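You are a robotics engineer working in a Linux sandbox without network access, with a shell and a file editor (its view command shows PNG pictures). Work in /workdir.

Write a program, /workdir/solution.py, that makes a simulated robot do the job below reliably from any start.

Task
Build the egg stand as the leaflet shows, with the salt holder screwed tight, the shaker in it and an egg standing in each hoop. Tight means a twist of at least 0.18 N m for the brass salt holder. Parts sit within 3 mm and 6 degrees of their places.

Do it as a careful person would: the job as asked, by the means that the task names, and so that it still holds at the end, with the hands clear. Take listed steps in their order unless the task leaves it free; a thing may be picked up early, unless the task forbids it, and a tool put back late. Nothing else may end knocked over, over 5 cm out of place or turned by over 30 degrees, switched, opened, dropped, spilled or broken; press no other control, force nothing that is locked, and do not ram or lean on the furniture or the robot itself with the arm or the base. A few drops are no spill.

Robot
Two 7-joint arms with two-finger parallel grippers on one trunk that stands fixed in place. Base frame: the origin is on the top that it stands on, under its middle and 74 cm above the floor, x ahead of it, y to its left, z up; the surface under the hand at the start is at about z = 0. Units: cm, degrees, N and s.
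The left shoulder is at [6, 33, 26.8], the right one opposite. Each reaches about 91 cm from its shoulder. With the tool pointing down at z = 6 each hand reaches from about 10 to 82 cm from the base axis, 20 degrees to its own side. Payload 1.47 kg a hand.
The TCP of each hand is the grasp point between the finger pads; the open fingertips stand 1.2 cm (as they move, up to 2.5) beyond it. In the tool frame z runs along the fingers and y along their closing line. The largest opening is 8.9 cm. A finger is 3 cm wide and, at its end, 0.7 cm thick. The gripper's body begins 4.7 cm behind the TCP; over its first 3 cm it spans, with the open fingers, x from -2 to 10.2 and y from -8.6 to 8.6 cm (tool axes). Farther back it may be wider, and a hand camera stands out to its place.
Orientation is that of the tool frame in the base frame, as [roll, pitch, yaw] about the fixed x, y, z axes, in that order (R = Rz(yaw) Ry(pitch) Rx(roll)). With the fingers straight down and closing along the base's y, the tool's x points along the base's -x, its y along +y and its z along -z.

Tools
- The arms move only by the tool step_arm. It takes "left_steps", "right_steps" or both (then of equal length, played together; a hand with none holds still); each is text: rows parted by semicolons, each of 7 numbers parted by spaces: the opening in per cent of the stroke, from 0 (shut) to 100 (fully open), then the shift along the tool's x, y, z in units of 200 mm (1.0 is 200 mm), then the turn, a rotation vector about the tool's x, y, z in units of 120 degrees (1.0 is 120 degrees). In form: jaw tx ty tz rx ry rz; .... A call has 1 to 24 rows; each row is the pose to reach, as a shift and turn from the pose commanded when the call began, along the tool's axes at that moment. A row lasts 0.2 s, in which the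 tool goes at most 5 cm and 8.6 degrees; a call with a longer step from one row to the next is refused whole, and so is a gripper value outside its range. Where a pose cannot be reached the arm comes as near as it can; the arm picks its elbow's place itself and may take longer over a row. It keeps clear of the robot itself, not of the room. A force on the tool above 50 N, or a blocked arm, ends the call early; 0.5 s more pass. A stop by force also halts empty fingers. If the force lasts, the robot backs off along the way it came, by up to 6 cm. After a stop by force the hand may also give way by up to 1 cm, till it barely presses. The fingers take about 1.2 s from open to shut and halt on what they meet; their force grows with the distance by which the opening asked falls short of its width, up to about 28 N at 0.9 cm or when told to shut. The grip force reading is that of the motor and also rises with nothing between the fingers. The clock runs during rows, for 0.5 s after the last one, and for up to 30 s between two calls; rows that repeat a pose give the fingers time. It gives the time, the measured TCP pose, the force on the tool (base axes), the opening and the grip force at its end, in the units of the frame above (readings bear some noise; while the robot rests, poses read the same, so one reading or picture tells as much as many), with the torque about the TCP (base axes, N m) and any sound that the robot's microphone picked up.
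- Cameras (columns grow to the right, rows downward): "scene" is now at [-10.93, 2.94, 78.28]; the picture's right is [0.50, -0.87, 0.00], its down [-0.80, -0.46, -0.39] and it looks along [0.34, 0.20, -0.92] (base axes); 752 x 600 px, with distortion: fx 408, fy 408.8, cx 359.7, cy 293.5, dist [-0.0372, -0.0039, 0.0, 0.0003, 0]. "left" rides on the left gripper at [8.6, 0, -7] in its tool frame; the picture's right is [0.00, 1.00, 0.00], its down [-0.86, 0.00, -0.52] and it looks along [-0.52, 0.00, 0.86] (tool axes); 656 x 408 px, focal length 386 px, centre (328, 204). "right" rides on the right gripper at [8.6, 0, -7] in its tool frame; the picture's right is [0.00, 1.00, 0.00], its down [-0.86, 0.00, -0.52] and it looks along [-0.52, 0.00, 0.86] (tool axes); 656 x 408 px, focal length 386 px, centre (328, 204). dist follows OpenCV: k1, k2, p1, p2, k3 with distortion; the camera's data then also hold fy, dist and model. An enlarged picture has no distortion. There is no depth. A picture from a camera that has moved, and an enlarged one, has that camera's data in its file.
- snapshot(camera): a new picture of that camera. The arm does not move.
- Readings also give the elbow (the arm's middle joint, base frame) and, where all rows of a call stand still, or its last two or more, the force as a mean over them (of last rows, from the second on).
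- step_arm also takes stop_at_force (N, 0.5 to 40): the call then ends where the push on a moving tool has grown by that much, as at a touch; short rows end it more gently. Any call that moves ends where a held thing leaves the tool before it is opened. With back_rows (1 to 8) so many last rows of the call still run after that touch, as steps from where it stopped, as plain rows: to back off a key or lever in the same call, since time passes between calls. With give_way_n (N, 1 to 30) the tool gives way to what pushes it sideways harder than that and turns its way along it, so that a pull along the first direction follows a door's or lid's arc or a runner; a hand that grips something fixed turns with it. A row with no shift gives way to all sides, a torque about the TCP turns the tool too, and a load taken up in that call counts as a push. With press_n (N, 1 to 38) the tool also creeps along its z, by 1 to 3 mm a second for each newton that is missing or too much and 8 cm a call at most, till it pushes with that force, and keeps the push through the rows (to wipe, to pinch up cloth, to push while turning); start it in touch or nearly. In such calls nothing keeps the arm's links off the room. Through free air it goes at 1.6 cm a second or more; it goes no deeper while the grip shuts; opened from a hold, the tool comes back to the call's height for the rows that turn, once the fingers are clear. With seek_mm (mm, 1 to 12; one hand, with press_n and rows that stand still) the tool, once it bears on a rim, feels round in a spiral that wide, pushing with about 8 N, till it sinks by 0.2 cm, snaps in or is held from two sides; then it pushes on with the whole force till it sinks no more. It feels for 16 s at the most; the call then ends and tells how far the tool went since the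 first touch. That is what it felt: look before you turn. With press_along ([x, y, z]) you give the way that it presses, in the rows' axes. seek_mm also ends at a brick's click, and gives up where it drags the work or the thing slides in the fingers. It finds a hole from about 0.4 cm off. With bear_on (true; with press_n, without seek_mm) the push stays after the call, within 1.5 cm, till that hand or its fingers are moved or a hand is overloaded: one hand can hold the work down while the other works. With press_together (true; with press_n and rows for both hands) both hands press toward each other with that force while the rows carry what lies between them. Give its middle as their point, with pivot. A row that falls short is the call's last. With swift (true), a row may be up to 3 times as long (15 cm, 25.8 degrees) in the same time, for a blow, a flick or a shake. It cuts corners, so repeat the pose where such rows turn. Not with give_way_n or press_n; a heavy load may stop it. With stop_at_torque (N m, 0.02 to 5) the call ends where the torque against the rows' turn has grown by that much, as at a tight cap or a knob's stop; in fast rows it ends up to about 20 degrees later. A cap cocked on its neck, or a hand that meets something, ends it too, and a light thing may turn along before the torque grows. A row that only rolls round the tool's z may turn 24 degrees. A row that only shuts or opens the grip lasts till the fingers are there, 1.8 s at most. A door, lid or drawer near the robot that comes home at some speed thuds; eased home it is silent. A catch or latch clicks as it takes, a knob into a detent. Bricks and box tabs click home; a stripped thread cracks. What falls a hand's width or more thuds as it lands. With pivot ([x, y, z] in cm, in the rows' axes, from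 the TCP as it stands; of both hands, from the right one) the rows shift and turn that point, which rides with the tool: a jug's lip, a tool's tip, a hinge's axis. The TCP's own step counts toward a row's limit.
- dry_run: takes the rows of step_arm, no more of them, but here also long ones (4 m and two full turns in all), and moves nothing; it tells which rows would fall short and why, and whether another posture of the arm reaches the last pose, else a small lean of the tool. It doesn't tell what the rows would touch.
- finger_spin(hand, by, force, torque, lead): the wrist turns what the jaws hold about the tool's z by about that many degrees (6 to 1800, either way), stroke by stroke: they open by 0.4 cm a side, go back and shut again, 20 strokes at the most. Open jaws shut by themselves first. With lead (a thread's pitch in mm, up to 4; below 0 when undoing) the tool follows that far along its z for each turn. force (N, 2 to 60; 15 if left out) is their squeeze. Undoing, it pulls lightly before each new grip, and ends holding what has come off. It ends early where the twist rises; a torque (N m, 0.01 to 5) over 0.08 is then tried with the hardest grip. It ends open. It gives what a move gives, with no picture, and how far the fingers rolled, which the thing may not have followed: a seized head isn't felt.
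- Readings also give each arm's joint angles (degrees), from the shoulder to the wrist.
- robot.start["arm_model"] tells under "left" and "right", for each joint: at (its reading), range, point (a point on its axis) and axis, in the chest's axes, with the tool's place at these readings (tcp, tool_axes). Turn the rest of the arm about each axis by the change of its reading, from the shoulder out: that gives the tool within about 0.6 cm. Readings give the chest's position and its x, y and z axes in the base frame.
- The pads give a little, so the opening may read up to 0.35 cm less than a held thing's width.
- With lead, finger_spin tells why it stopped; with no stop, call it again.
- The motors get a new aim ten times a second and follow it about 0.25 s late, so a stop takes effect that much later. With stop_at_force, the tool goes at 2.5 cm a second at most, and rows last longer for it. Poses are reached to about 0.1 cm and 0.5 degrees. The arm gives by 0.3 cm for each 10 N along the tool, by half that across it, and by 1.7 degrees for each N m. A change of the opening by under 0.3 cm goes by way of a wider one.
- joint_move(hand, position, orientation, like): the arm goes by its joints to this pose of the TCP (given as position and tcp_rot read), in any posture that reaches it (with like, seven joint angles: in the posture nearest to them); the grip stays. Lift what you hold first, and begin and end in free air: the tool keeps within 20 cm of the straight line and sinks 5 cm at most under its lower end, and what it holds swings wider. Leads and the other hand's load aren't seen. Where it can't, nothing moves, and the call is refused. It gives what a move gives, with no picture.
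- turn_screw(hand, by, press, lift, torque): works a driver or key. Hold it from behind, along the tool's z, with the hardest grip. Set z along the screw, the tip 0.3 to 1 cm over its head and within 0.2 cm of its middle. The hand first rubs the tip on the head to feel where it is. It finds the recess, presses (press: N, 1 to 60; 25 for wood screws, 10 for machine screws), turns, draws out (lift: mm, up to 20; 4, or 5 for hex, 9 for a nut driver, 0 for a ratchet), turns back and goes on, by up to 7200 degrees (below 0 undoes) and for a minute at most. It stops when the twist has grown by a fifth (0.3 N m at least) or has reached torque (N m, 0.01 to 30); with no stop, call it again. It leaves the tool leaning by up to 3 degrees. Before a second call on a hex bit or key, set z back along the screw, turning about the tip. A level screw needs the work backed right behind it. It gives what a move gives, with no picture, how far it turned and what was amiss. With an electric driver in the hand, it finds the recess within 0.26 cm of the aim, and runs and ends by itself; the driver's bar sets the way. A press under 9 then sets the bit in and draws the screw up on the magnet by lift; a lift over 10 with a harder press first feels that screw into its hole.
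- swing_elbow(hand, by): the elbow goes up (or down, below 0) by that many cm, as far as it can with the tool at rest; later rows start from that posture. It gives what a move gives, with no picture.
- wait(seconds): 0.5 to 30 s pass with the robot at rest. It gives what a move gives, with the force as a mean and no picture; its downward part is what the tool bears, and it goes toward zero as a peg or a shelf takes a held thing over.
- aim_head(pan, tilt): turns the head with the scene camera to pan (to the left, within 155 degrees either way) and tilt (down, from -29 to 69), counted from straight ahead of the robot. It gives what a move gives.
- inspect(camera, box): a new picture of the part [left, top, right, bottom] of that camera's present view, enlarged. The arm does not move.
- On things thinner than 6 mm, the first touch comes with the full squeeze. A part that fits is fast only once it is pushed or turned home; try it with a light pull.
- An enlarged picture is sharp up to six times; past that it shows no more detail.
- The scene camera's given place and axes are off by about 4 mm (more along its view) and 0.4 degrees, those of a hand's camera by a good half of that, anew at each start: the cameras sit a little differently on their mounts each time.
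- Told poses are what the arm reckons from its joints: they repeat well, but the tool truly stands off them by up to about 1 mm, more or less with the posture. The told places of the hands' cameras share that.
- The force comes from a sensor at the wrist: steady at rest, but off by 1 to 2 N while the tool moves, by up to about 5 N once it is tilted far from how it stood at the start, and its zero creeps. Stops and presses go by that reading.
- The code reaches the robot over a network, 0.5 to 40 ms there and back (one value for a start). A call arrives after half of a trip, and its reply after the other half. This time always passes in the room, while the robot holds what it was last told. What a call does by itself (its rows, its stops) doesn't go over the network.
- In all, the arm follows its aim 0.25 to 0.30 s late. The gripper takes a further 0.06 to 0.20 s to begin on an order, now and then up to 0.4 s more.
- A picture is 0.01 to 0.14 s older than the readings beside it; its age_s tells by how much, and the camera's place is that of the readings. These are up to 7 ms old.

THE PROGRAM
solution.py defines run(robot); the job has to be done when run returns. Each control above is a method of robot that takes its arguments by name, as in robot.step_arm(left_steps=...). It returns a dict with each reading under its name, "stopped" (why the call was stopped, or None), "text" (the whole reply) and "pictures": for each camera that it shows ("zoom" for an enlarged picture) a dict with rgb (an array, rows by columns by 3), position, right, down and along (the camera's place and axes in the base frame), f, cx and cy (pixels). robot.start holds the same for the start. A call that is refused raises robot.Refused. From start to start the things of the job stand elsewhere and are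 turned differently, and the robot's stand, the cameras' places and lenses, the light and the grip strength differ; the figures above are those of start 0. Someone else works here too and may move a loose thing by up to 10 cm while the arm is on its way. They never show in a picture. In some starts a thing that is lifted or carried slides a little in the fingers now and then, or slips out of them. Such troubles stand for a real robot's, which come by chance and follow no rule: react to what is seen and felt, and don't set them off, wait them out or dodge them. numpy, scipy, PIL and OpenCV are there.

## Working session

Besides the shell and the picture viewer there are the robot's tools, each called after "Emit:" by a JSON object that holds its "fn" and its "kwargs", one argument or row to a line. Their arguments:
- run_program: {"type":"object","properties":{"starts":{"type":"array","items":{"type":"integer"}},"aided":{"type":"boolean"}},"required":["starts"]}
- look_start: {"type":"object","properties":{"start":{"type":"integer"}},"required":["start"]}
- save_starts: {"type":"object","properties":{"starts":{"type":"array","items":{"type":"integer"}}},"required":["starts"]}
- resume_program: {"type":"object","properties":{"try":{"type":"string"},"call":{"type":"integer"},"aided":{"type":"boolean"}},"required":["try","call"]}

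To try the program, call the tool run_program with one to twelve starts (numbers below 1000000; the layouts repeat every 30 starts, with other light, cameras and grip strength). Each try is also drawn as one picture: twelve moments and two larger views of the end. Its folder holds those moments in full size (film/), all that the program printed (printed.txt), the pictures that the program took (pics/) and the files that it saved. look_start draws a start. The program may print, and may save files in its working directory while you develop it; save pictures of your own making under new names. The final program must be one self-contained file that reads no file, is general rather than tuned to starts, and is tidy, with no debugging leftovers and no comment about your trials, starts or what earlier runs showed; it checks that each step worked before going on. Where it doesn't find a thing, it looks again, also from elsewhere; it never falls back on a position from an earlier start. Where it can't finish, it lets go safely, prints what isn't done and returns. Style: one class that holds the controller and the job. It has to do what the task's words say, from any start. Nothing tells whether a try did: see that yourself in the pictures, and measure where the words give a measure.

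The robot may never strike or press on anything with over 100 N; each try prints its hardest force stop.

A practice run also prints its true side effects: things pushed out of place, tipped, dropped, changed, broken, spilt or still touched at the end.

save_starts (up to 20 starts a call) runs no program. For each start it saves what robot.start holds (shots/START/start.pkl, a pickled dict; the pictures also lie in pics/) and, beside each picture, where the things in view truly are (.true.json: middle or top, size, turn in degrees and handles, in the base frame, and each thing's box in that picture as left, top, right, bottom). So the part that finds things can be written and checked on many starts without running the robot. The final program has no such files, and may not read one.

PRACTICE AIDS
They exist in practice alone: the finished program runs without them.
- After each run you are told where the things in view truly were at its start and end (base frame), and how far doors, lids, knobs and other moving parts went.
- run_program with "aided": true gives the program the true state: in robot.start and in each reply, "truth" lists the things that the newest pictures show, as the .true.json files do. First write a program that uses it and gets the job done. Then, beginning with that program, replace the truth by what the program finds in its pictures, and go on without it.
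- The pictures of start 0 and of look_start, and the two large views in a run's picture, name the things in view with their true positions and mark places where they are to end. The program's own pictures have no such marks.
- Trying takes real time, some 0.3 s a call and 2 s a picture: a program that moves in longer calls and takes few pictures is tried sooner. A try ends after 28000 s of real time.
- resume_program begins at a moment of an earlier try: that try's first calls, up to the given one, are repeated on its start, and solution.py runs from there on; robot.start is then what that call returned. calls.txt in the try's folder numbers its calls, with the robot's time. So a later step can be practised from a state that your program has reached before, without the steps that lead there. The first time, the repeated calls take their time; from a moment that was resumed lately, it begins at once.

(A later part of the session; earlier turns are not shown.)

```bash
cd /workdir && cat src/i_work.py
```

```text
    # ------------------------------------------------------------ planning

    def seats(self, kind, leaving=None):
        """The free places on the stand for a part of this kind; that of the part leaving counts as free."""
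        taken = [thing.origin for thing in self.on_stand() + self.loose if thing.kind == kind and thing is not leaving]
        seats = [Record(place=self.stand.origin + self.stand.axes @ spot, hover=HOVER[kind], spot=spot)
                 for spot in SPOTS[kind]]
        return [seat for seat in seats if all(np.linalg.norm(seat.place - origin) > 3.0 for origin in taken)]

    def table_seats(self, kind):
        """Some bare places on the table to set a part down on, with room round them and handy for both arms."""
        gaps = [flat_distance(MAP, middle_of(thing)) - PARTS[thing.kind].radius - 3.0 * (thing is self.stand)
                for thing in self.things()]
        room = np.min([self.to_clutter, self.to_tall - 6.0, *gaps], 0) - PARTS[kind].radius
        handy = (MAP[..., 0] > 16.0) & (MAP[..., 0] < 48.0) & (np.abs(MAP[..., 1]) < 58.0) & (room > 2.0)
        score = handy * (20.0 + room.clip(0, 7.0) - np.abs(MAP[..., 1]) / 8 - np.abs(MAP[..., 0] - 30.0) / 5)
        return [Record(place=place, hover=7.0, spot=None) for _, place in peaks(score, 1.0, 4.0, 5)]

    def rate_placing(self, arm, held, seat):
        """Ways to lower a held thing onto a seat, each from a pose that shows it: paths, tools, costs, postures."""
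        held = bearing_frame(held, seat)
        tools = upright_frames(held, bearing(self.stand.axes[:, 0]))
        heights = np.linspace(seat.hover - seat.place[2], 0.0, 6)
        paths = (seat.place - tools @ held.origin)[:, None] + heights[:, None] * UP
        target = np.array([*seat.place[:2], ROD_TOP - 1.0 if seat.hover > ROD_TOP else seat.place[2]])
        paths = np.concatenate([(paths[:, 0] + aimed_shift(paths[:, 0], tools, target))[:, None], paths], 1)
        return (paths, tools, *self.rate(arm, paths, tools, GRIPS[held.kind].width + RELEASE))

    def grips(self, thing, suits):
        """All ways to grip a thing that are in reach and that suit, the easiest first."""
        options = []
        for pose in [thing] + [flipped(thing)] * ("stem" in thing.kind and tilt_of(thing) > 60.0):
            tools = grip_frames(pose)
            paths = approach_paths(grip_places(pose, tools), tools)
            helds = [in_frame(pose, path[-1], tool) for path, tool in zip(paths, tools)]
            good = np.flatnonzero([suits(held) for held in helds])
            for arm, margin, extra in ((arm, *way) for arm in self.arms for way in ((1.6, 0.0), (0.8, 1.5)) if len(good)):
                opening = GRIPS[thing.kind].width + margin
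                costs, postures = self.rate(arm, paths[good], tools[good], opening, ignore=thing)
                costs += angle_between(-tools[good, :, 2], UP) / 30 + ramp(tools[good, 2, 0], 0.0, -0.5) / 2
                options += [Record(arm=arm, thing=thing, pose=pose, held=helds[i], path=paths[i], tool=tools[i], opening=opening,
                                   posture=posture, cost=cost + extra + 0.4 * arm.parked)
                            for i, cost, posture in zip(good, costs, postures) if np.isfinite(cost)]
        return sorted(options, key=lambda option: option.cost)

    def plan(self, thing, seats, suits):
        """The best way to take a thing so that it can be put on one of the seats, or None."""
        best, placing = None, {}
        for option in self.grips(thing, suits) if seats else ():
            if best is not None and option.cost + 0.3 > best.cost:
                break
            key = (option.arm.name, *np.round(8 * option.held.axes[:, 2]))
            if key not in placing:
                placing[key] = min(self.rate_placing(option.arm, option.held, seat)[2].min() for seat in seats)
            option.cost += placing[key] + min(steepness(option.held), 90.0) / 90
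            if np.isfinite(option.cost) and (best is None or option.cost < best.cost):
                best = option
        return best

    def urgency(self, thing):
        """How soon a part should be taken: one that sits badly first, then those that the stand may come to block."""
        if middle_of(thing)[2] > 5.0:
            return 9.0
        return 3.0 * float(ramp(flat_distance(thing.origin, self.stand.origin), 19.0, 14.0)) * (thing.kind == "egg")

    def choose(self, kind):
        """A plan to take a part of this kind: to the stand if that is easy enough, else to a better place on the table."""
        things = sorted((t for t in self.loose if t.kind == kind), key=lambda t: -t.score - self.urgency(t))
        if not things:
            self.survey()
            raise RuntimeError(f"the {kind} was not to be seen")
        plans = []
        for thing in things:
            plans += filter(None, [self.plan(thing, self.seats(kind, thing), grip_suits)])
            if plans and plans[-1].cost < 5.0 + self.urgency(plans[-1].thing):
                return plans[-1]
        for thing in things if all(plan.cost > 9.0 + 3.0 * self.detours for plan in plans) else ():
            plan = self.plan(thing, self.table_seats(kind), lambda held: can_stand(held) or tilt_of(thing) > 120.0)
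            if plan is not None:
                plan.cost += 4.0
                plans.append(plan)
                break
        if not plans:
            self.refute(things[0], "can't be taken where it was seen")
        return min(plans, key=lambda plan: plan.cost)

    # ------------------------------------------------------------ picking

    def refute(self, thing, why="is not where it was seen"):
        self.loose = [other for other in self.loose if other is not thing]
        self.refuted.append(thing)
        self.doubt = middle_of(thing)
        raise RuntimeError(f"the {thing.kind} {why}")

    def study(self, thing):
        """Finds from close by how a thing lies or leans."""
        seen = examine(self.views_of(middle_of(thing), 19.0, [-15.0, 0.0, 15.0], radius=PARTS[thing.kind].radius + 2.5), thing)
        if seen.score < 0.4:
            self.refute(thing)
        vars(thing).update(vars(seen), studied=True)

    def sight(self, view, plan):
        """Checks in a close view that a thing is as the plan has it, and notes what differs; tells whether the plan holds."""
        thing = plan.thing
        fits = [settle([view], plan.pose, 0.45), locate([view], [plan.pose])]
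        seen = max(filter(None, fits), key=lambda fit: fit.score)
        if seen.score < 0.4:
            self.refute(thing)
        stayed = np.linalg.norm(middle_of(seen) - middle_of(thing)) < 0.8
        plain = seen.support > 0.65 and tilt_of(seen) < 1.0
        if plain and thing.kind == "egg":
            free = settle([view], seen, 0.3, free=True)
            plain = tilt_of(free) < 8.0 or free.support < seen.support
        vars(thing).update(vars(seen), studied=thing.studied and stayed)
        if not (plain or thing.studied):
            self.study(thing)
            return False
        return stayed

    def fetch(self, kind):
        """Takes a part of this kind in hand, or learns what it needs to try again."""
        plan = self.choose(kind)
        arm, thing = plan.arm, plan.thing
        if tilt_of(thing) > 1.0 and not thing.studied:
            self.study(thing)
            return
        self.park(self.other(arm))
        self.set_jaws(arm, plan.opening)
        self.shunned.append((arm.name, plan.path[-1], plan.tool))
        if not self.travel(arm, plan.posture, plan.path[0], plan.tool):
            return
        del self.shunned[-1]
        tool_on_thing = plan.pose.axes.T @ plan.tool
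        if self.sight(self.picture(arm), plan):
            self.grasp(arm, thing, thing.axes @ tool_on_thing)

    def grasp(self, arm, thing, tool):
        """Goes down to a thing from over it, closes the fingers on it and lifts it."""
        grip, opening = GRIPS[thing.kind], arm.opening
        path = approach_paths(grip_places(thing, tool[None]), tool[None])[0]
        self.shunned.append((arm.name, path[-1], tool))
        if not self.can_glide(arm, path, tool):
            return
        self.glide(arm, path[0], tool)
        arm.way_out, self.doubt = [path[-2], path[0]], middle_of(thing)
        if not self.glide(arm, path[-2:], tool, step=0.5, stop_at_force=5.0):
            if np.linalg.norm(self.pose(arm)[0] - path[-1]) > 0.5:
                raise RuntimeError(f"the hand met something on its way to the {thing.kind}")
            self.glide(arm, self.pose(arm)[0] + 0.1 * UP)
        del self.shunned[-1]
        held = in_frame(thing, *self.pose(arm))
        if thing.kind == "holder" and on_rod(thing, self.stand):
            self.unscrew(arm)
        self.set_jaws(arm, grip.width - grip.squeeze)
        if not arm.opening + 0.2 < self.reading(arm, "width") < grip.width + 0.4:
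            self.set_jaws(arm, opening)
            raise RuntimeError(f"the fingers did not close on the {thing.kind}")
        held.origin[1] -= (held.origin + grip.at * held.axes[:, 2])[1]
        arm.held, arm.puts, self.doubt = held, 0, None
        self.loose = [other for other in self.loose if other is not thing]
        if not self.glide(arm, self.pose(arm)[0] + 1.5 * UP, step=0.5, stop_at_force=8.0):
            self.glide(arm, path[-1], step=0.5, stop_at_force=8.0)
            self.doubt = middle_of(self.release(arm))
            raise RuntimeError(f"the {thing.kind} is held fast")
        self.withdraw(arm)

    # ------------------------------------------------------------ placing

    def carry(self, arm, seats):
        """Brings the held thing over one of some seats; gives that seat and the way down, or None.

        Of several hoops it likes those best that the other arm would find hard.
        """
        rated = [self.rate_placing(arm, arm.held, seat) for seat in seats]
        for seat, (_, _, costs, _) in zip(seats, rated):
            if len(seats) > 1 and seat.spot is not None:
                costs -= 0.6 * min(self.rate_placing(self.other(arm), arm.held, seat)[2].min(), 5.0)
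        paths, tools, costs, postures = (np.concatenate(column) for column in zip(*rated))
        best = self.go_to_any(arm, paths[:, 0], tools, costs, postures)
        if best is None:
            self.shunned += [(arm.name, paths[i, -1], tools[i]) for i in np.argsort(costs)[:5] if np.isfinite(costs[i])]
            return None
        return seats[best * len(seats) // len(paths)], paths[best]

    def lower(self, arm, seat, height, step, force):
        """Brings the held thing upright over a seat, its underside to height; tells whether it met nothing."""
        held, tool = bearing_frame(arm.held, seat), self.aim(arm)[1]
        tool = shortest_turn(tool @ held.axes[:, 2], UP) @ tool
        return self.glide(arm, [*seat.place[:2], height] - tool @ held.origin, tool, step, stop_at_force=force)

    def underside(self, arm, seat):
        return from_frame(bearing_frame(arm.held, seat), *self.pose(arm)).origin[2]

    def come_over(self, arm, seat, height):
        """Brings the held thing over a seat and down to height, checks its grip there and notes the force at rest."""
        arm.way_out = [self.pose(arm)[0] + 2.0 * UP]
        clear = self.lower(arm, seat, seat.hover, 1.0, 6.0)
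        arm.way_out.insert(0, self.pose(arm)[0])
        clear = clear and self.lower(arm, seat, height, 0.5, 5.0)
        self.check_grip(arm, self.picture(arm))
        if not (clear and self.lower(arm, seat, height, 0.2, 5.0)):
            raise RuntimeError(f"the hand met something while it brought the {arm.held.kind}")
        arm.unloaded = self.felt(arm)

    def give_way(self, arm, seat):
        """Shifts a seat a little along the sideways push that the hand feels."""
        seat.place = seat.place + GIVE * (self.felt(arm) - arm.unloaded).clip(-5.0, 5.0) * [1, 1, 0]

    def ease_down(self, arm, seat, height, enough, step, force):
        """Lowers toward height till the underside is below enough; after a touch it gives way and tries again."""
        for again in range(6):
            self.lower(arm, seat, height, step, force * (1 + again / 4))
            if self.underside(arm, seat) < enough:
                return
            self.give_way(arm, seat)
            if seat.spot is not None and arm.held.kind in ON_ROD and self.underside(arm, seat) < THREADED:
                self.check_height(arm, self.picture(arm))
            else:
                self.check_grip(arm, self.picture(arm))
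            if self.underside(arm, seat) < enough:
                return
            self.lower(arm, seat, self.underside(arm, seat) + 0.08, 0.1, 10.0)
        raise RuntimeError(f"the {arm.held.kind} does not go down")

    def release(self, arm):
        """Lets go; gives the thing as it was left."""
        thing, arm.held = from_frame(arm.held, *self.pose(arm)), None
        self.set_jaws(arm, GRIPS[thing.kind].width + RELEASE)
        return thing

    def put(self, arm):
        """Puts the held part on the stand, or on the table if its grip is of no use for that."""
        kind, planned, seats = arm.held.kind, arm.held, self.seats(arm.held.kind)
        arm.puts += 1
        way = self.carry(arm, seats) if seats and arm.puts <= 3 and grip_suits(planned) else None
        view = None if way is None else self.picture(arm)
        if view is None or not self.check_grip(arm, view):
            self.set_down(arm)
            return
        seat, path = way
        self.check_stand(view)
        expected, seat.place = seat.place, self.stand.origin + self.stand.axes @ seat.spot
        slid = angle_between(planned.axes[:, 2], arm.held.axes[:, 2]) > 4.0 or not grip_suits(arm.held)
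        if slid or np.linalg.norm(seat.place - expected) > 0.6:
            return
        self.shunned.append((arm.name, path[-1], view.tool))
        self.come_over(arm, seat, CHECK_HEIGHT[kind])
        self.seat_part(arm, seat)
        del self.shunned[-1]
        self.withdraw(arm)
        self.doubt, views = self.stand.origin, [self.picture(arm)]
        self.fit_stand(views, self.stand.origin)
        if not self.confirm(views, kind, seat.spot):
            raise RuntimeError(f"the {kind} is not in its place")
        self.doubt = None

    def seat_part(self, arm, seat):
        """Takes the held part from just over its seat all the way home, and lets go."""
        kind, home = arm.held.kind, seat.place[2]
        if not grip_suits(arm.held):
            raise RuntimeError(f"the {kind} has slid in the fingers")
        if kind == "holder":
            self.ease_down(arm, seat, home, THREAD_START, 0.08, 3.0)
            self.screw(arm)
            return
        if kind in ON_ROD:
            self.ease_down(arm, seat, THREADED - 0.4, THREADED, 0.1, 6.0)
            self.give_way(arm, seat)
        if kind != "egg":
            self.ease_down(arm, seat, home + 0.6, home + 0.9, 0.4, 10.0 if kind in ON_ROD else 6.0)
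        self.ease_down(arm, seat, home - 0.5, home + 0.3, 0.08, 5.0 if kind in ON_ROD else 2.0)
        left = self.release(arm)
        if kind == "carrier":
            self.stand.axes = turn(bearing(left.axes[:, 0]) * UP)

    def screw(self, arm):
        """Turns the holder down its thread till the wrist feels that it is tight."""
        arm.held, stopped = None, None
        for _ in range(6):
            stopped = self.call(arm, "finger_spin", hand=arm.name, by=720, lead=THREAD_PITCH_MM, torque=TIGHT, force=15)
            if stopped:
                break
        self.tight = "torque asked for" in (stopped or "")
        arm.aim, arm.opening = None, float(self.reading(arm, "width"))

    def unscrew(self, arm):
        """Undoes a holder that went on badly."""
        self.tight = False
        for _ in range(3):
            if self.call(arm, "finger_spin", hand=arm.name, by=-900, lead=-THREAD_PITCH_MM, torque=1.0, force=25):
                break
        arm.aim = None

    def confirm(self, views, kind, spot):
        """Reviews a part on the stand, from close by if the views leave a doubt; tells whether it is there."""
        count, loose = len(self.fitted), list(self.loose)
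        seen = self.review(views, kind, spot)
        if len(self.fitted) == count:
            try:
                self.loose = loose + [seen]
                views = self.views_of(middle_of(seen), 19.0, [-15.0, 0.0])
            finally:
                self.loose = list(loose)
            self.fit_stand(views, self.stand.origin)
            self.review(views, kind, spot)
        return len(self.fitted) > count or len(self.loose) > len(loose)

    def set_down(self, arm):
        """Stands or lays the held thing on a bare place of the table."""
        seats = self.table_seats(arm.held.kind)
        way = self.carry(arm, seats) if seats else None
        if way is None:
            raise RuntimeError(f"there is no room to set the {arm.held.kind} down")
        self.detours += 1
        self.check_grip(arm, self.picture(arm))
        self.come_over(arm, way[0], 1.5)
        self.ease_down(arm, way[0], -0.6, 0.4, 0.1, 2.0)
        thing = self.release(arm)
        if tilt_of(thing) < 20.0:
            thing = resting_poses(thing.kind, middle_of(thing), bearing(thing.axes[:, 0]))[0]
        self.loose.append(Record(**vars(thing), score=1.0, studied=False))
        self.withdraw(arm)

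    # ------------------------------------------------------------ the whole job

    def install(self, kind):
        """Brings one more part of this kind to the stand, trying again after whatever goes wrong."""
        wanted, setbacks, self.detours = self.wanted(kind), 0, 0
        for _ in range(40):
            try:
                for arm in self.arms:
                    self.withdraw(arm)
                holding = [arm for arm in self.arms if arm.held is not None]
                if self.doubt is not None:
                    self.look_again(kind)
                elif holding:
                    self.put(holding[0])
                else:
                    self.fetch(kind)
            except (RuntimeError, self.robot.Refused) as setback:
                print(f"Setback: {setback}.")
                setbacks += 1
            if self.wanted(kind) < wanted:
                return
            if setbacks > 10:
                break
        raise RuntimeError(f"the {kind} could not be fitted")

    def inspect_stand(self):
        """Looks at the finished stand from all sides, and takes off the list what does not sit well."""
        views = self.views_of(self.stand.origin + 9.0 * UP, 25.0, [-15.0, 0.0], count=4)
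        self.find_stand(views)
        for thing in [thing for thing in self.fitted if thing.kind not in ON_ROD]:
            self.fitted = [other for other in self.fitted if other is not thing]
            if not self.confirm(views, thing.kind, thing.origin):
                self.doubt = self.stand.origin

    def let_go(self):
        """Leaves both hands empty and out of the way."""
        for arm in sorted(self.arms, key=lambda a: a.parked):
            for step in (self.withdraw, self.set_down, self.lay_down, self.withdraw, self.park):
                try:
                    if arm.held is not None or step in (self.withdraw, self.park):
                        step(arm)
                except (RuntimeError, self.robot.Refused) as setback:
                    print(f"Setback: {setback}.")

    def lay_down(self, arm):
        """Lowers the held thing where it is till it rests on something, and lets go."""
        tcp = self.pose(arm)[0]
        arm.way_out = [tcp + 2.0 * UP]
        self.glide(arm, tcp * [1, 1, 0], step=0.3, stop_at_force=4.0)
        self.release(arm)

    def build(self):
        try:
            self.get_bearings()
            for _ in range(4):
                for kind in SPOTS:
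                    while self.wanted(kind):
                        self.install(kind)
                self.inspect_stand()
                if not any(self.wanted(kind) for kind in SPOTS):
                    break
        except (RuntimeError, self.robot.Refused) as reason:
            print(f"Giving up: {reason}.")
        self.let_go()
        left = [f"{self.wanted(kind)} x {kind}" for kind in SPOTS if self.wanted(kind)]
        print(f"Not fitted: {', '.join(left)}." if left else "The egg stand is built.")


def run(robot):
    EggStandBuilder(robot).build()
```

```bash
cd /workdir && cat src/a_head.py src/h_look.py
```

```text
"""Builds the egg stand of the leaflet with the two arms, guided by the hand cameras.

Lengths are in cm, angles in degrees, forces in N; places are in the robot's base frame.
"""
import math
from types import SimpleNamespace as Record

import cv2
import numpy as np
from scipy import ndimage
from scipy.spatial.transform import Rotation

UP = np.array([0.0, 0.0, 1.0])
HANDS = ("left", "right")


# ---------------------------------------------------------------- small geometry

def unit(v):
    return v / np.maximum(np.linalg.norm(v, axis=-1, keepdims=True), 1e-9)


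def wrap(angle):
    return (angle + 180.0) % 360.0 - 180.0


def turn(vector):
    """Rotation matrix of a rotation vector given in degrees."""
    return Rotation.from_rotvec(vector, degrees=True).as_matrix()


def heading(angle):
    a = np.radians(angle)
    return np.stack([np.cos(a), np.sin(a), np.zeros_like(a)], -1)


def bearing(v):
    return np.degrees(np.arctan2(v[..., 1], v[..., 0]))


def angle_between(a, b):
    return np.degrees(np.arccos(np.clip(np.sum(unit(a) * unit(b), -1), -1.0, 1.0)))


def shortest_turn(a, b):
    """The least rotation that takes direction a to direction b."""
    axis = np.cross(a, b)
    if np.linalg.norm(axis) < 1e-9:
        axis = np.cross(a, [1.0, 0.3, 0.1])
    return turn(unit(axis) * angle_between(a, b))


def flat_distance(a, b):
    return np.linalg.norm((np.asarray(a) - np.asarray(b))[..., :2], axis=-1)


def tool_axes(yaw, tilt=0.0):
    """Tool frame whose camera faces along yaw; tilt > 0 lifts the camera over the fingers."""
    angles = np.stack(np.broadcast_arrays(tilt, yaw), -1)
    return Rotation.from_euler("yz", angles, degrees=True).as_matrix() @ np.diag([-1.0, 1.0, -1.0])

    # ------------------------------------------------------------ looking

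    def picture(self, arm, around=None, radius=0.0):
        """A new picture of a hand's camera, enlarged to radius around a place if one is given."""
        tcp, tool = self.pose(arm)
        if around is None:
            picture = self.robot.snapshot(camera=arm.name)["pictures"][arm.name]
        else:
            camera = Record(eye=tcp + tool @ CAMERA_PLACE, axes=tool @ CAMERA_AXES, f=CAMERA_FOCAL, centre=CAMERA_SIZE / 2)
            share = 2 * radius * CAMERA_FOCAL / np.linalg.norm(around - camera.eye) / CAMERA_SIZE[1]
            size = CAMERA_SIZE * np.clip(share, 0.25, 1.0)
            corner = np.clip(project(camera, around) - size / 2, 0, CAMERA_SIZE - size)
            box = [int(round(v)) for v in (*corner, *corner + size)]
            picture = self.robot.inspect(camera=arm.name, box=box)["pictures"]["zoom"]
        view = make_view(picture, tcp, tool, float(self.reading(arm, "width")), arm.mount)
        view.arm = arm
        if arm.wood is not None:
            paint(view, arm.wood)
        return view

    def clear_picture(self, arm, *zoom):
        """A new picture, without what lies behind the held thing."""
        view = self.picture(arm, *zoom)
        return view if arm.held is None else past(view, thing_balls(from_frame(arm.held, view.tcp, view.tool)))

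    def views_of(self, target, distance, tilts, count=3, arms=None, radius=None):
        """Pictures of a place from several sides, enlarged to radius if one is given."""
        tools = tool_axes(*(a.ravel() for a in np.meshgrid(np.arange(0.0, 360.0, 15.0), tilts)))
        ways, views = tools @ CAMERA_AXES[:, 2], []
        tcps = target - distance * ways - tools @ CAMERA_PLACE
        lines = target - ways[:, None] * np.linspace(6.0, distance, 10)[:, None]
        lines = np.concatenate([lines, np.full((*lines.shape[:2], 1), 0.8)], -1)
        for arm in arms or sorted(self.arms, key=lambda a: a.parked):
            if len(views) >= min(count, 2) or self.other(arm).held is not None:
                break
            self.park(self.other(arm))
            hidden = self.room_gap(arm, lines) < 0.0
            while len(views) < count:
                apart = np.min([np.full(len(ways), 50.0)] + [angle_between(ways, target - view.eye) for view in views], 0)
                if self.reach_any(arm, tcps, tools, np.where(apart < 12.0, np.inf, (50.0 - apart) / 5 + 5 * hidden)) is None:
                    break
                views.append(self.clear_picture(arm, *(() if radius is None else (target, radius))))
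        if not views:
            raise RuntimeError("no hand can look at the place")
        return views

    def overview(self):
        """Pictures of the whole table from above, from other places each time."""
        views, aside = [], 7.0 * heading(137.0 * self.surveys) * (self.surveys > 0)
        self.surveys += 1
        for arm in sorted(self.arms, key=lambda a: a.parked):
            self.park(self.other(arm))
            if arm.opening < FULL_OPENING:
                self.set_jaws(arm, FULL_OPENING)
            taken = []
            for x, y, yaw in SURVEY[arm.name]:
                tools = tool_axes(yaw + np.array([0.0, 15.0, -15.0]), 31.0)
                tcps = aside + [x, y, SURVEY_HEIGHT] - tools @ CAMERA_PLACE
                if self.reach_any(arm, tcps, tools, np.array([0, 3, 3])) is not None:
                    taken.append(self.picture(arm))
            if arm.wood is None and taken:
                arm.wood = table_colour(taken)
                for view in taken:
                    paint(view, arm.wood)
            views += taken
        return views

    def get_bearings(self):
        """Finds the foot and the leaflet, maps the table, puts the cameras right and notes the parts."""
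        for arm in self.arms:
            self.glide(arm, self.pose(arm)[0] * [1, 1, 0] + 40.0 * UP, step=4.0)
            arm.rest = self.reading(arm, "joint angles")
        views, feet = [], []
        while self.leaflet is None:
            if self.surveys == 3:
                raise RuntimeError("the foot and its leaflet are not to be seen")
            views += self.overview()
            feet = [foot for foot in find_things(views, ["foot"], None) if foot.score > 0.55]
            self.leaflet = find_leaflet(views, feet[0].origin) if feet else None
        self.stand = feet[0]
        self.note_things(views)
        self.map_table(views)
        for arm in sorted(self.arms, key=lambda a: a.parked):
            self.calibrate(arm)
        for view in views:
            set_mount(view, view.arm.mount)
        self.note_things(views)
        if self.unseen():
            self.survey(views)

    def calibrate(self, arm):
        """Finds how a hand's camera sits on its mount, from pictures of the foot all round."""
        for _ in range(3):
            views = self.views_of(self.stand.origin + 11.7 * UP, 16.7, [0.0], arms=[arm])
            origin, support = self.stand.origin, 0.0
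            for reach in (1.5, 0.4):
                origin, _, support = fit_shape(views, PARTS["foot"].bodies, origin, self.stand.axes,
                                               [1, 1, 0.02, 0, 0, 0], reach, mount=arm.mount)
            if support > 0.7 and len(views) > 1:
                self.stand.origin = origin
                return
            arm.mount[:] = 0.0
            self.find_stand(self.views_of(self.stand.origin, 40.0, [15.0, 31.0], arms=[arm]))
        print(f"The {arm.name} camera could not be checked against the foot.")

    def map_table(self, views):
        """Notes where other things stand on the table; those away from the job's parts are taken to be tall."""
        bare, seen = bare_table(views)
        covered = (bare < 0.5) | ~seen
        self.to_clutter = MAP_CELL * ndimage.distance_transform_edt(
            ~ndimage.binary_opening(covered & ~self.near_parts(1.5), iterations=2))
        back, side, _ = np.moveaxis((MAP - self.leaflet.origin) @ self.leaflet.axes, -1, 0)
        covered &= (back < -3.0) | (np.abs(side) > LEAFLET_WIDTH / 2 + 12.0)
        covered &= flat_distance(MAP[..., None, :], np.vstack([SHOULDERS, np.zeros(3)])).min(-1) > 13.0
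        self.tall = covered & (MAP[..., 0] > -6.0)
        self.clear_tall()

    def near_parts(self, reach):
        return np.any([flat_distance(MAP, middle_of(thing)) < PARTS[thing.kind].radius + reach for thing in self.things()], 0)

    def clear_tall(self):
        self.tall = ndimage.binary_opening(self.tall & ~self.near_parts(14.0), iterations=8)
        self.to_tall = MAP_CELL * ndimage.distance_transform_edt(~self.tall) if self.tall.any() else np.full(MAP.shape[:2], 99.0)

    def wanted(self, kind):
        """How many parts of a kind are not on the stand yet."""
        return len(SPOTS[kind]) - sum(thing.kind == kind for thing in self.fitted)

    def unseen(self):
        """Whether some part is neither on the stand, nor in a hand, nor known to lie about."""
        known = [thing.kind for thing in self.loose + [arm.held for arm in self.arms] if thing is not None]
        return any(known.count(kind) < self.wanted(kind) for kind in SPOTS)

    def note_things(self, views, kept=(), least=0.3):
        """Renews the list of loose parts from some views, besides those kept."""
        for view in views:
            blank_out(view, [thing for thing in self.on_stand() if thing.kind != "carrier"])
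        found = find_things(views, [kind for kind in SPOTS if self.wanted(kind)], self.leaflet)
        for thing in found:
            thing.score *= 0.8 ** sum(other.kind == thing.kind and overlap(thing, other) for other in self.refuted)
        found = [thing for thing in found if thing.score > least and not any(overlap(thing, other) for other in kept)]
        self.loose = []
        for thing in sorted([*kept, *found], key=lambda thing: -thing.score):
            if thing.score > 0.65 or sum(other.kind == thing.kind for other in self.loose) < self.wanted(thing.kind):
                self.loose.append(thing)

    def survey(self, views=()):
        """Looks over the whole table again."""
        views = [*views, *self.overview()]
        self.find_stand(views)
        self.note_things(views, [thing for thing in self.loose if middle_of(thing)[2] > 5.0])
        self.clear_tall()

    def look_again(self, kind):
        """Looks from several sides at the place in doubt, and over the table if a part stays unseen."""
        place, self.doubt = self.doubt * [1, 1, 0], None
        holding = any(arm.held is not None for arm in self.arms)
        views = self.views_of(place, 38.0, [10.0, 20.0, 31.0])
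        if flat_distance(place, self.stand.origin) < 20.0 and self.find_stand(views) and not holding:
            self.loose = [thing for thing in self.loose if middle_of(thing)[2] < 5.0]
            for seat in self.seats(kind):
                self.review(views, kind, seat.spot)
        if not holding:
            kept = [t for t in self.loose if flat_distance(middle_of(t), place) > 14.0 or middle_of(t)[2] > 5.0]
            self.note_things(views, kept, least=0.55)
            self.clear_tall()
            if self.unseen():
                self.survey()

    def stand_bodies(self):
        """The foot and all that is on it, as bodies in the foot's frame."""
        return PARTS["foot"].bodies + [Record(**{**vars(body), "at": body.at + thing.origin})
                                       for thing in self.fitted for body in PARTS[thing.kind].bodies]

    def fit_stand(self, views, origin):
        """Notes how the stand stands near origin, if the views bear it out; tells whether they do."""
        bodies, spin = self.stand_bodies(), 3.0 * (self.wanted("carrier") == 0)
        spread, origin = [0.3, 0.3, 0.08, 0, 0, spin], origin * [1, 1, 0]
        fit = fit_shape(views, bodies, origin, self.stand.axes, spread, 0.35)
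        if fit[2] < 0.65:
            twists = np.arange(-27.0, 30.0, 6.0)[:, None] * UP if spin else [np.zeros(3)]
            fit = max(fit, search_shape(views, bodies, origin, self.stand.axes, twists, 1.5, spread), key=lambda f: f[2])
        if fit[2] > 0.45:
            self.stand.origin, self.stand.axes = fit[:2]
        return fit[2] > 0.45

    def find_stand(self, views):
        """Finds the stand in views from some way off, even if it has been moved; tells whether it did."""
        views = sorted(views, key=lambda view: angle_between(self.stand.origin - view.eye, view.axes[:, 2]))[:3]
        if self.fit_stand(views, self.stand.origin):
            return True
        for view in views:
            shift, _ = best_shift(view, PARTS["foot"].bodies[:1], self.stand.origin, self.stand.axes, 11.0)
            if self.fit_stand(views, on_level(view, project(view, self.stand.origin) + shift, 0.0)):
                return True
        return False

    def check_stand(self, view):
        if view.arm.held is not None:
            view = past(view, thing_balls(from_frame(view.arm.held, view.tcp, view.tool)))
        if not self.fit_stand([view], self.stand.origin):
            self.doubt = self.stand.origin
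            raise RuntimeError("the stand is not where it was")

    def check_grip(self, arm, view):
        """Finds how the held thing sits in the fingers now; tells whether the view shows it."""
        held = from_frame(arm.held, view.tcp, view.tool)
        shape, frame = ([view], PARTS[held.kind].bodies, held.origin, held.axes), (view.tool, GRIPS[held.kind].at)
        spread = [0.2, 0.15, 0.15, 0.7, 0.5 if held.kind == "egg" else 2.0, 3.0 * (held.kind == "carrier")]
        spins = np.outer(np.arange(-24.0, 25.0, 6.0) if held.kind == "carrier" else [0.0], held.axes[:, 2])
        leans = np.outer([-22.0, -14.0, -7.0, 7.0, 14.0, 22.0], view.tool[:, 1])
        fit = fit_shape(*shape, spread, 0.3, *frame)
        for twists, enough, margin in ((spins, 0.85, 0.03), (leans, 0.55, 0.2)):
            if fit[2] < enough:
                slid = search_shape(*shape, twists, 1.0, [0.4, 0.15, 0.4, *spread[3:]], *frame)
                fit = slid if slid[2] > fit[2] + margin else fit
        if fit[2] > 0.4:
            arm.held = in_frame(Record(kind=held.kind, origin=fit[0], axes=fit[1]), view.tcp, view.tool)
        return fit[2] > 0.4

    def check_height(self, arm, view):
        """Finds how high a held part is that the rod keeps from moving any other way."""
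        held = from_frame(arm.held, view.tcp, view.tool)
        shape, spread = ([view], PARTS[held.kind].bodies, held.origin, held.axes), [0.03, 0.03, 0.3, 0, 0, 0]
        fit, slid = fit_shape(*shape, spread, 0.3), search_shape(*shape, [np.zeros(3)], 1.0, spread)
        fit = slid if slid[2] > fit[2] + 0.03 else fit
        if fit[2] > 0.5:
            arm.held.origin = arm.held.origin + (fit[0][2] - held.origin[2]) * view.tool[2]

    def review(self, views, kind, spot):
        """Looks for a part at a spot of the stand and notes it as fitted, or as loose if it sits badly."""
        due = Record(kind=kind, origin=self.stand.origin + self.stand.axes @ spot, axes=self.stand.axes)
        hiding = [] if kind in ON_ROD else [thing for thing in self.on_stand() if thing.kind not in ON_ROD[:2]]
        views = [past(view, [ball for thing in hiding for ball in thing_balls(thing)]) for view in views]
        bodies = PARTS[kind].bodies
        lean = {"egg": 8.0, "shaker": 2.0, "holder": 2.0}.get(kind, 0.0)
        spread = [0.15, 0.15, 0.3, lean, lean, 3.0 * (kind == "carrier")]
        fit = fit_shape(views, bodies, due.origin, due.axes, spread, 0.5, pivot=2.0)
        if kind == "carrier" and fit[2] < 0.65:
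            twists = np.arange(-27.0, 30.0, 6.0)[:, None] * UP
            fit = max(fit, search_shape(views, bodies, due.origin, due.axes, twists, 0.3, spread), key=lambda f: f[2])
        seen = Record(kind=kind, origin=fit[0], axes=fit[1], support=fit[2], studied=len(views) > 1)
        seen.score = math.sqrt(seen.support) * float(likeness(views, seen, apart=False)[0])
        shows = seen.score > 0.4 and seen.support > (0.75 if kind == "egg" and len(views) == 1 else 0.4)
        sits = np.linalg.norm(middle_of(seen) - middle_of(due)) < 0.3 and tilt_of(seen) < 4.0
        if shows and sits and (kind != "holder" or self.tight):
            if kind == "carrier":
                self.stand.axes = seen.axes
            self.fitted.append(Record(kind=kind, origin=spot, axes=np.eye(3)))
        elif shows and kind in ("egg", "shaker", "holder"):
            self.loose.append(seen)
        return seen
```

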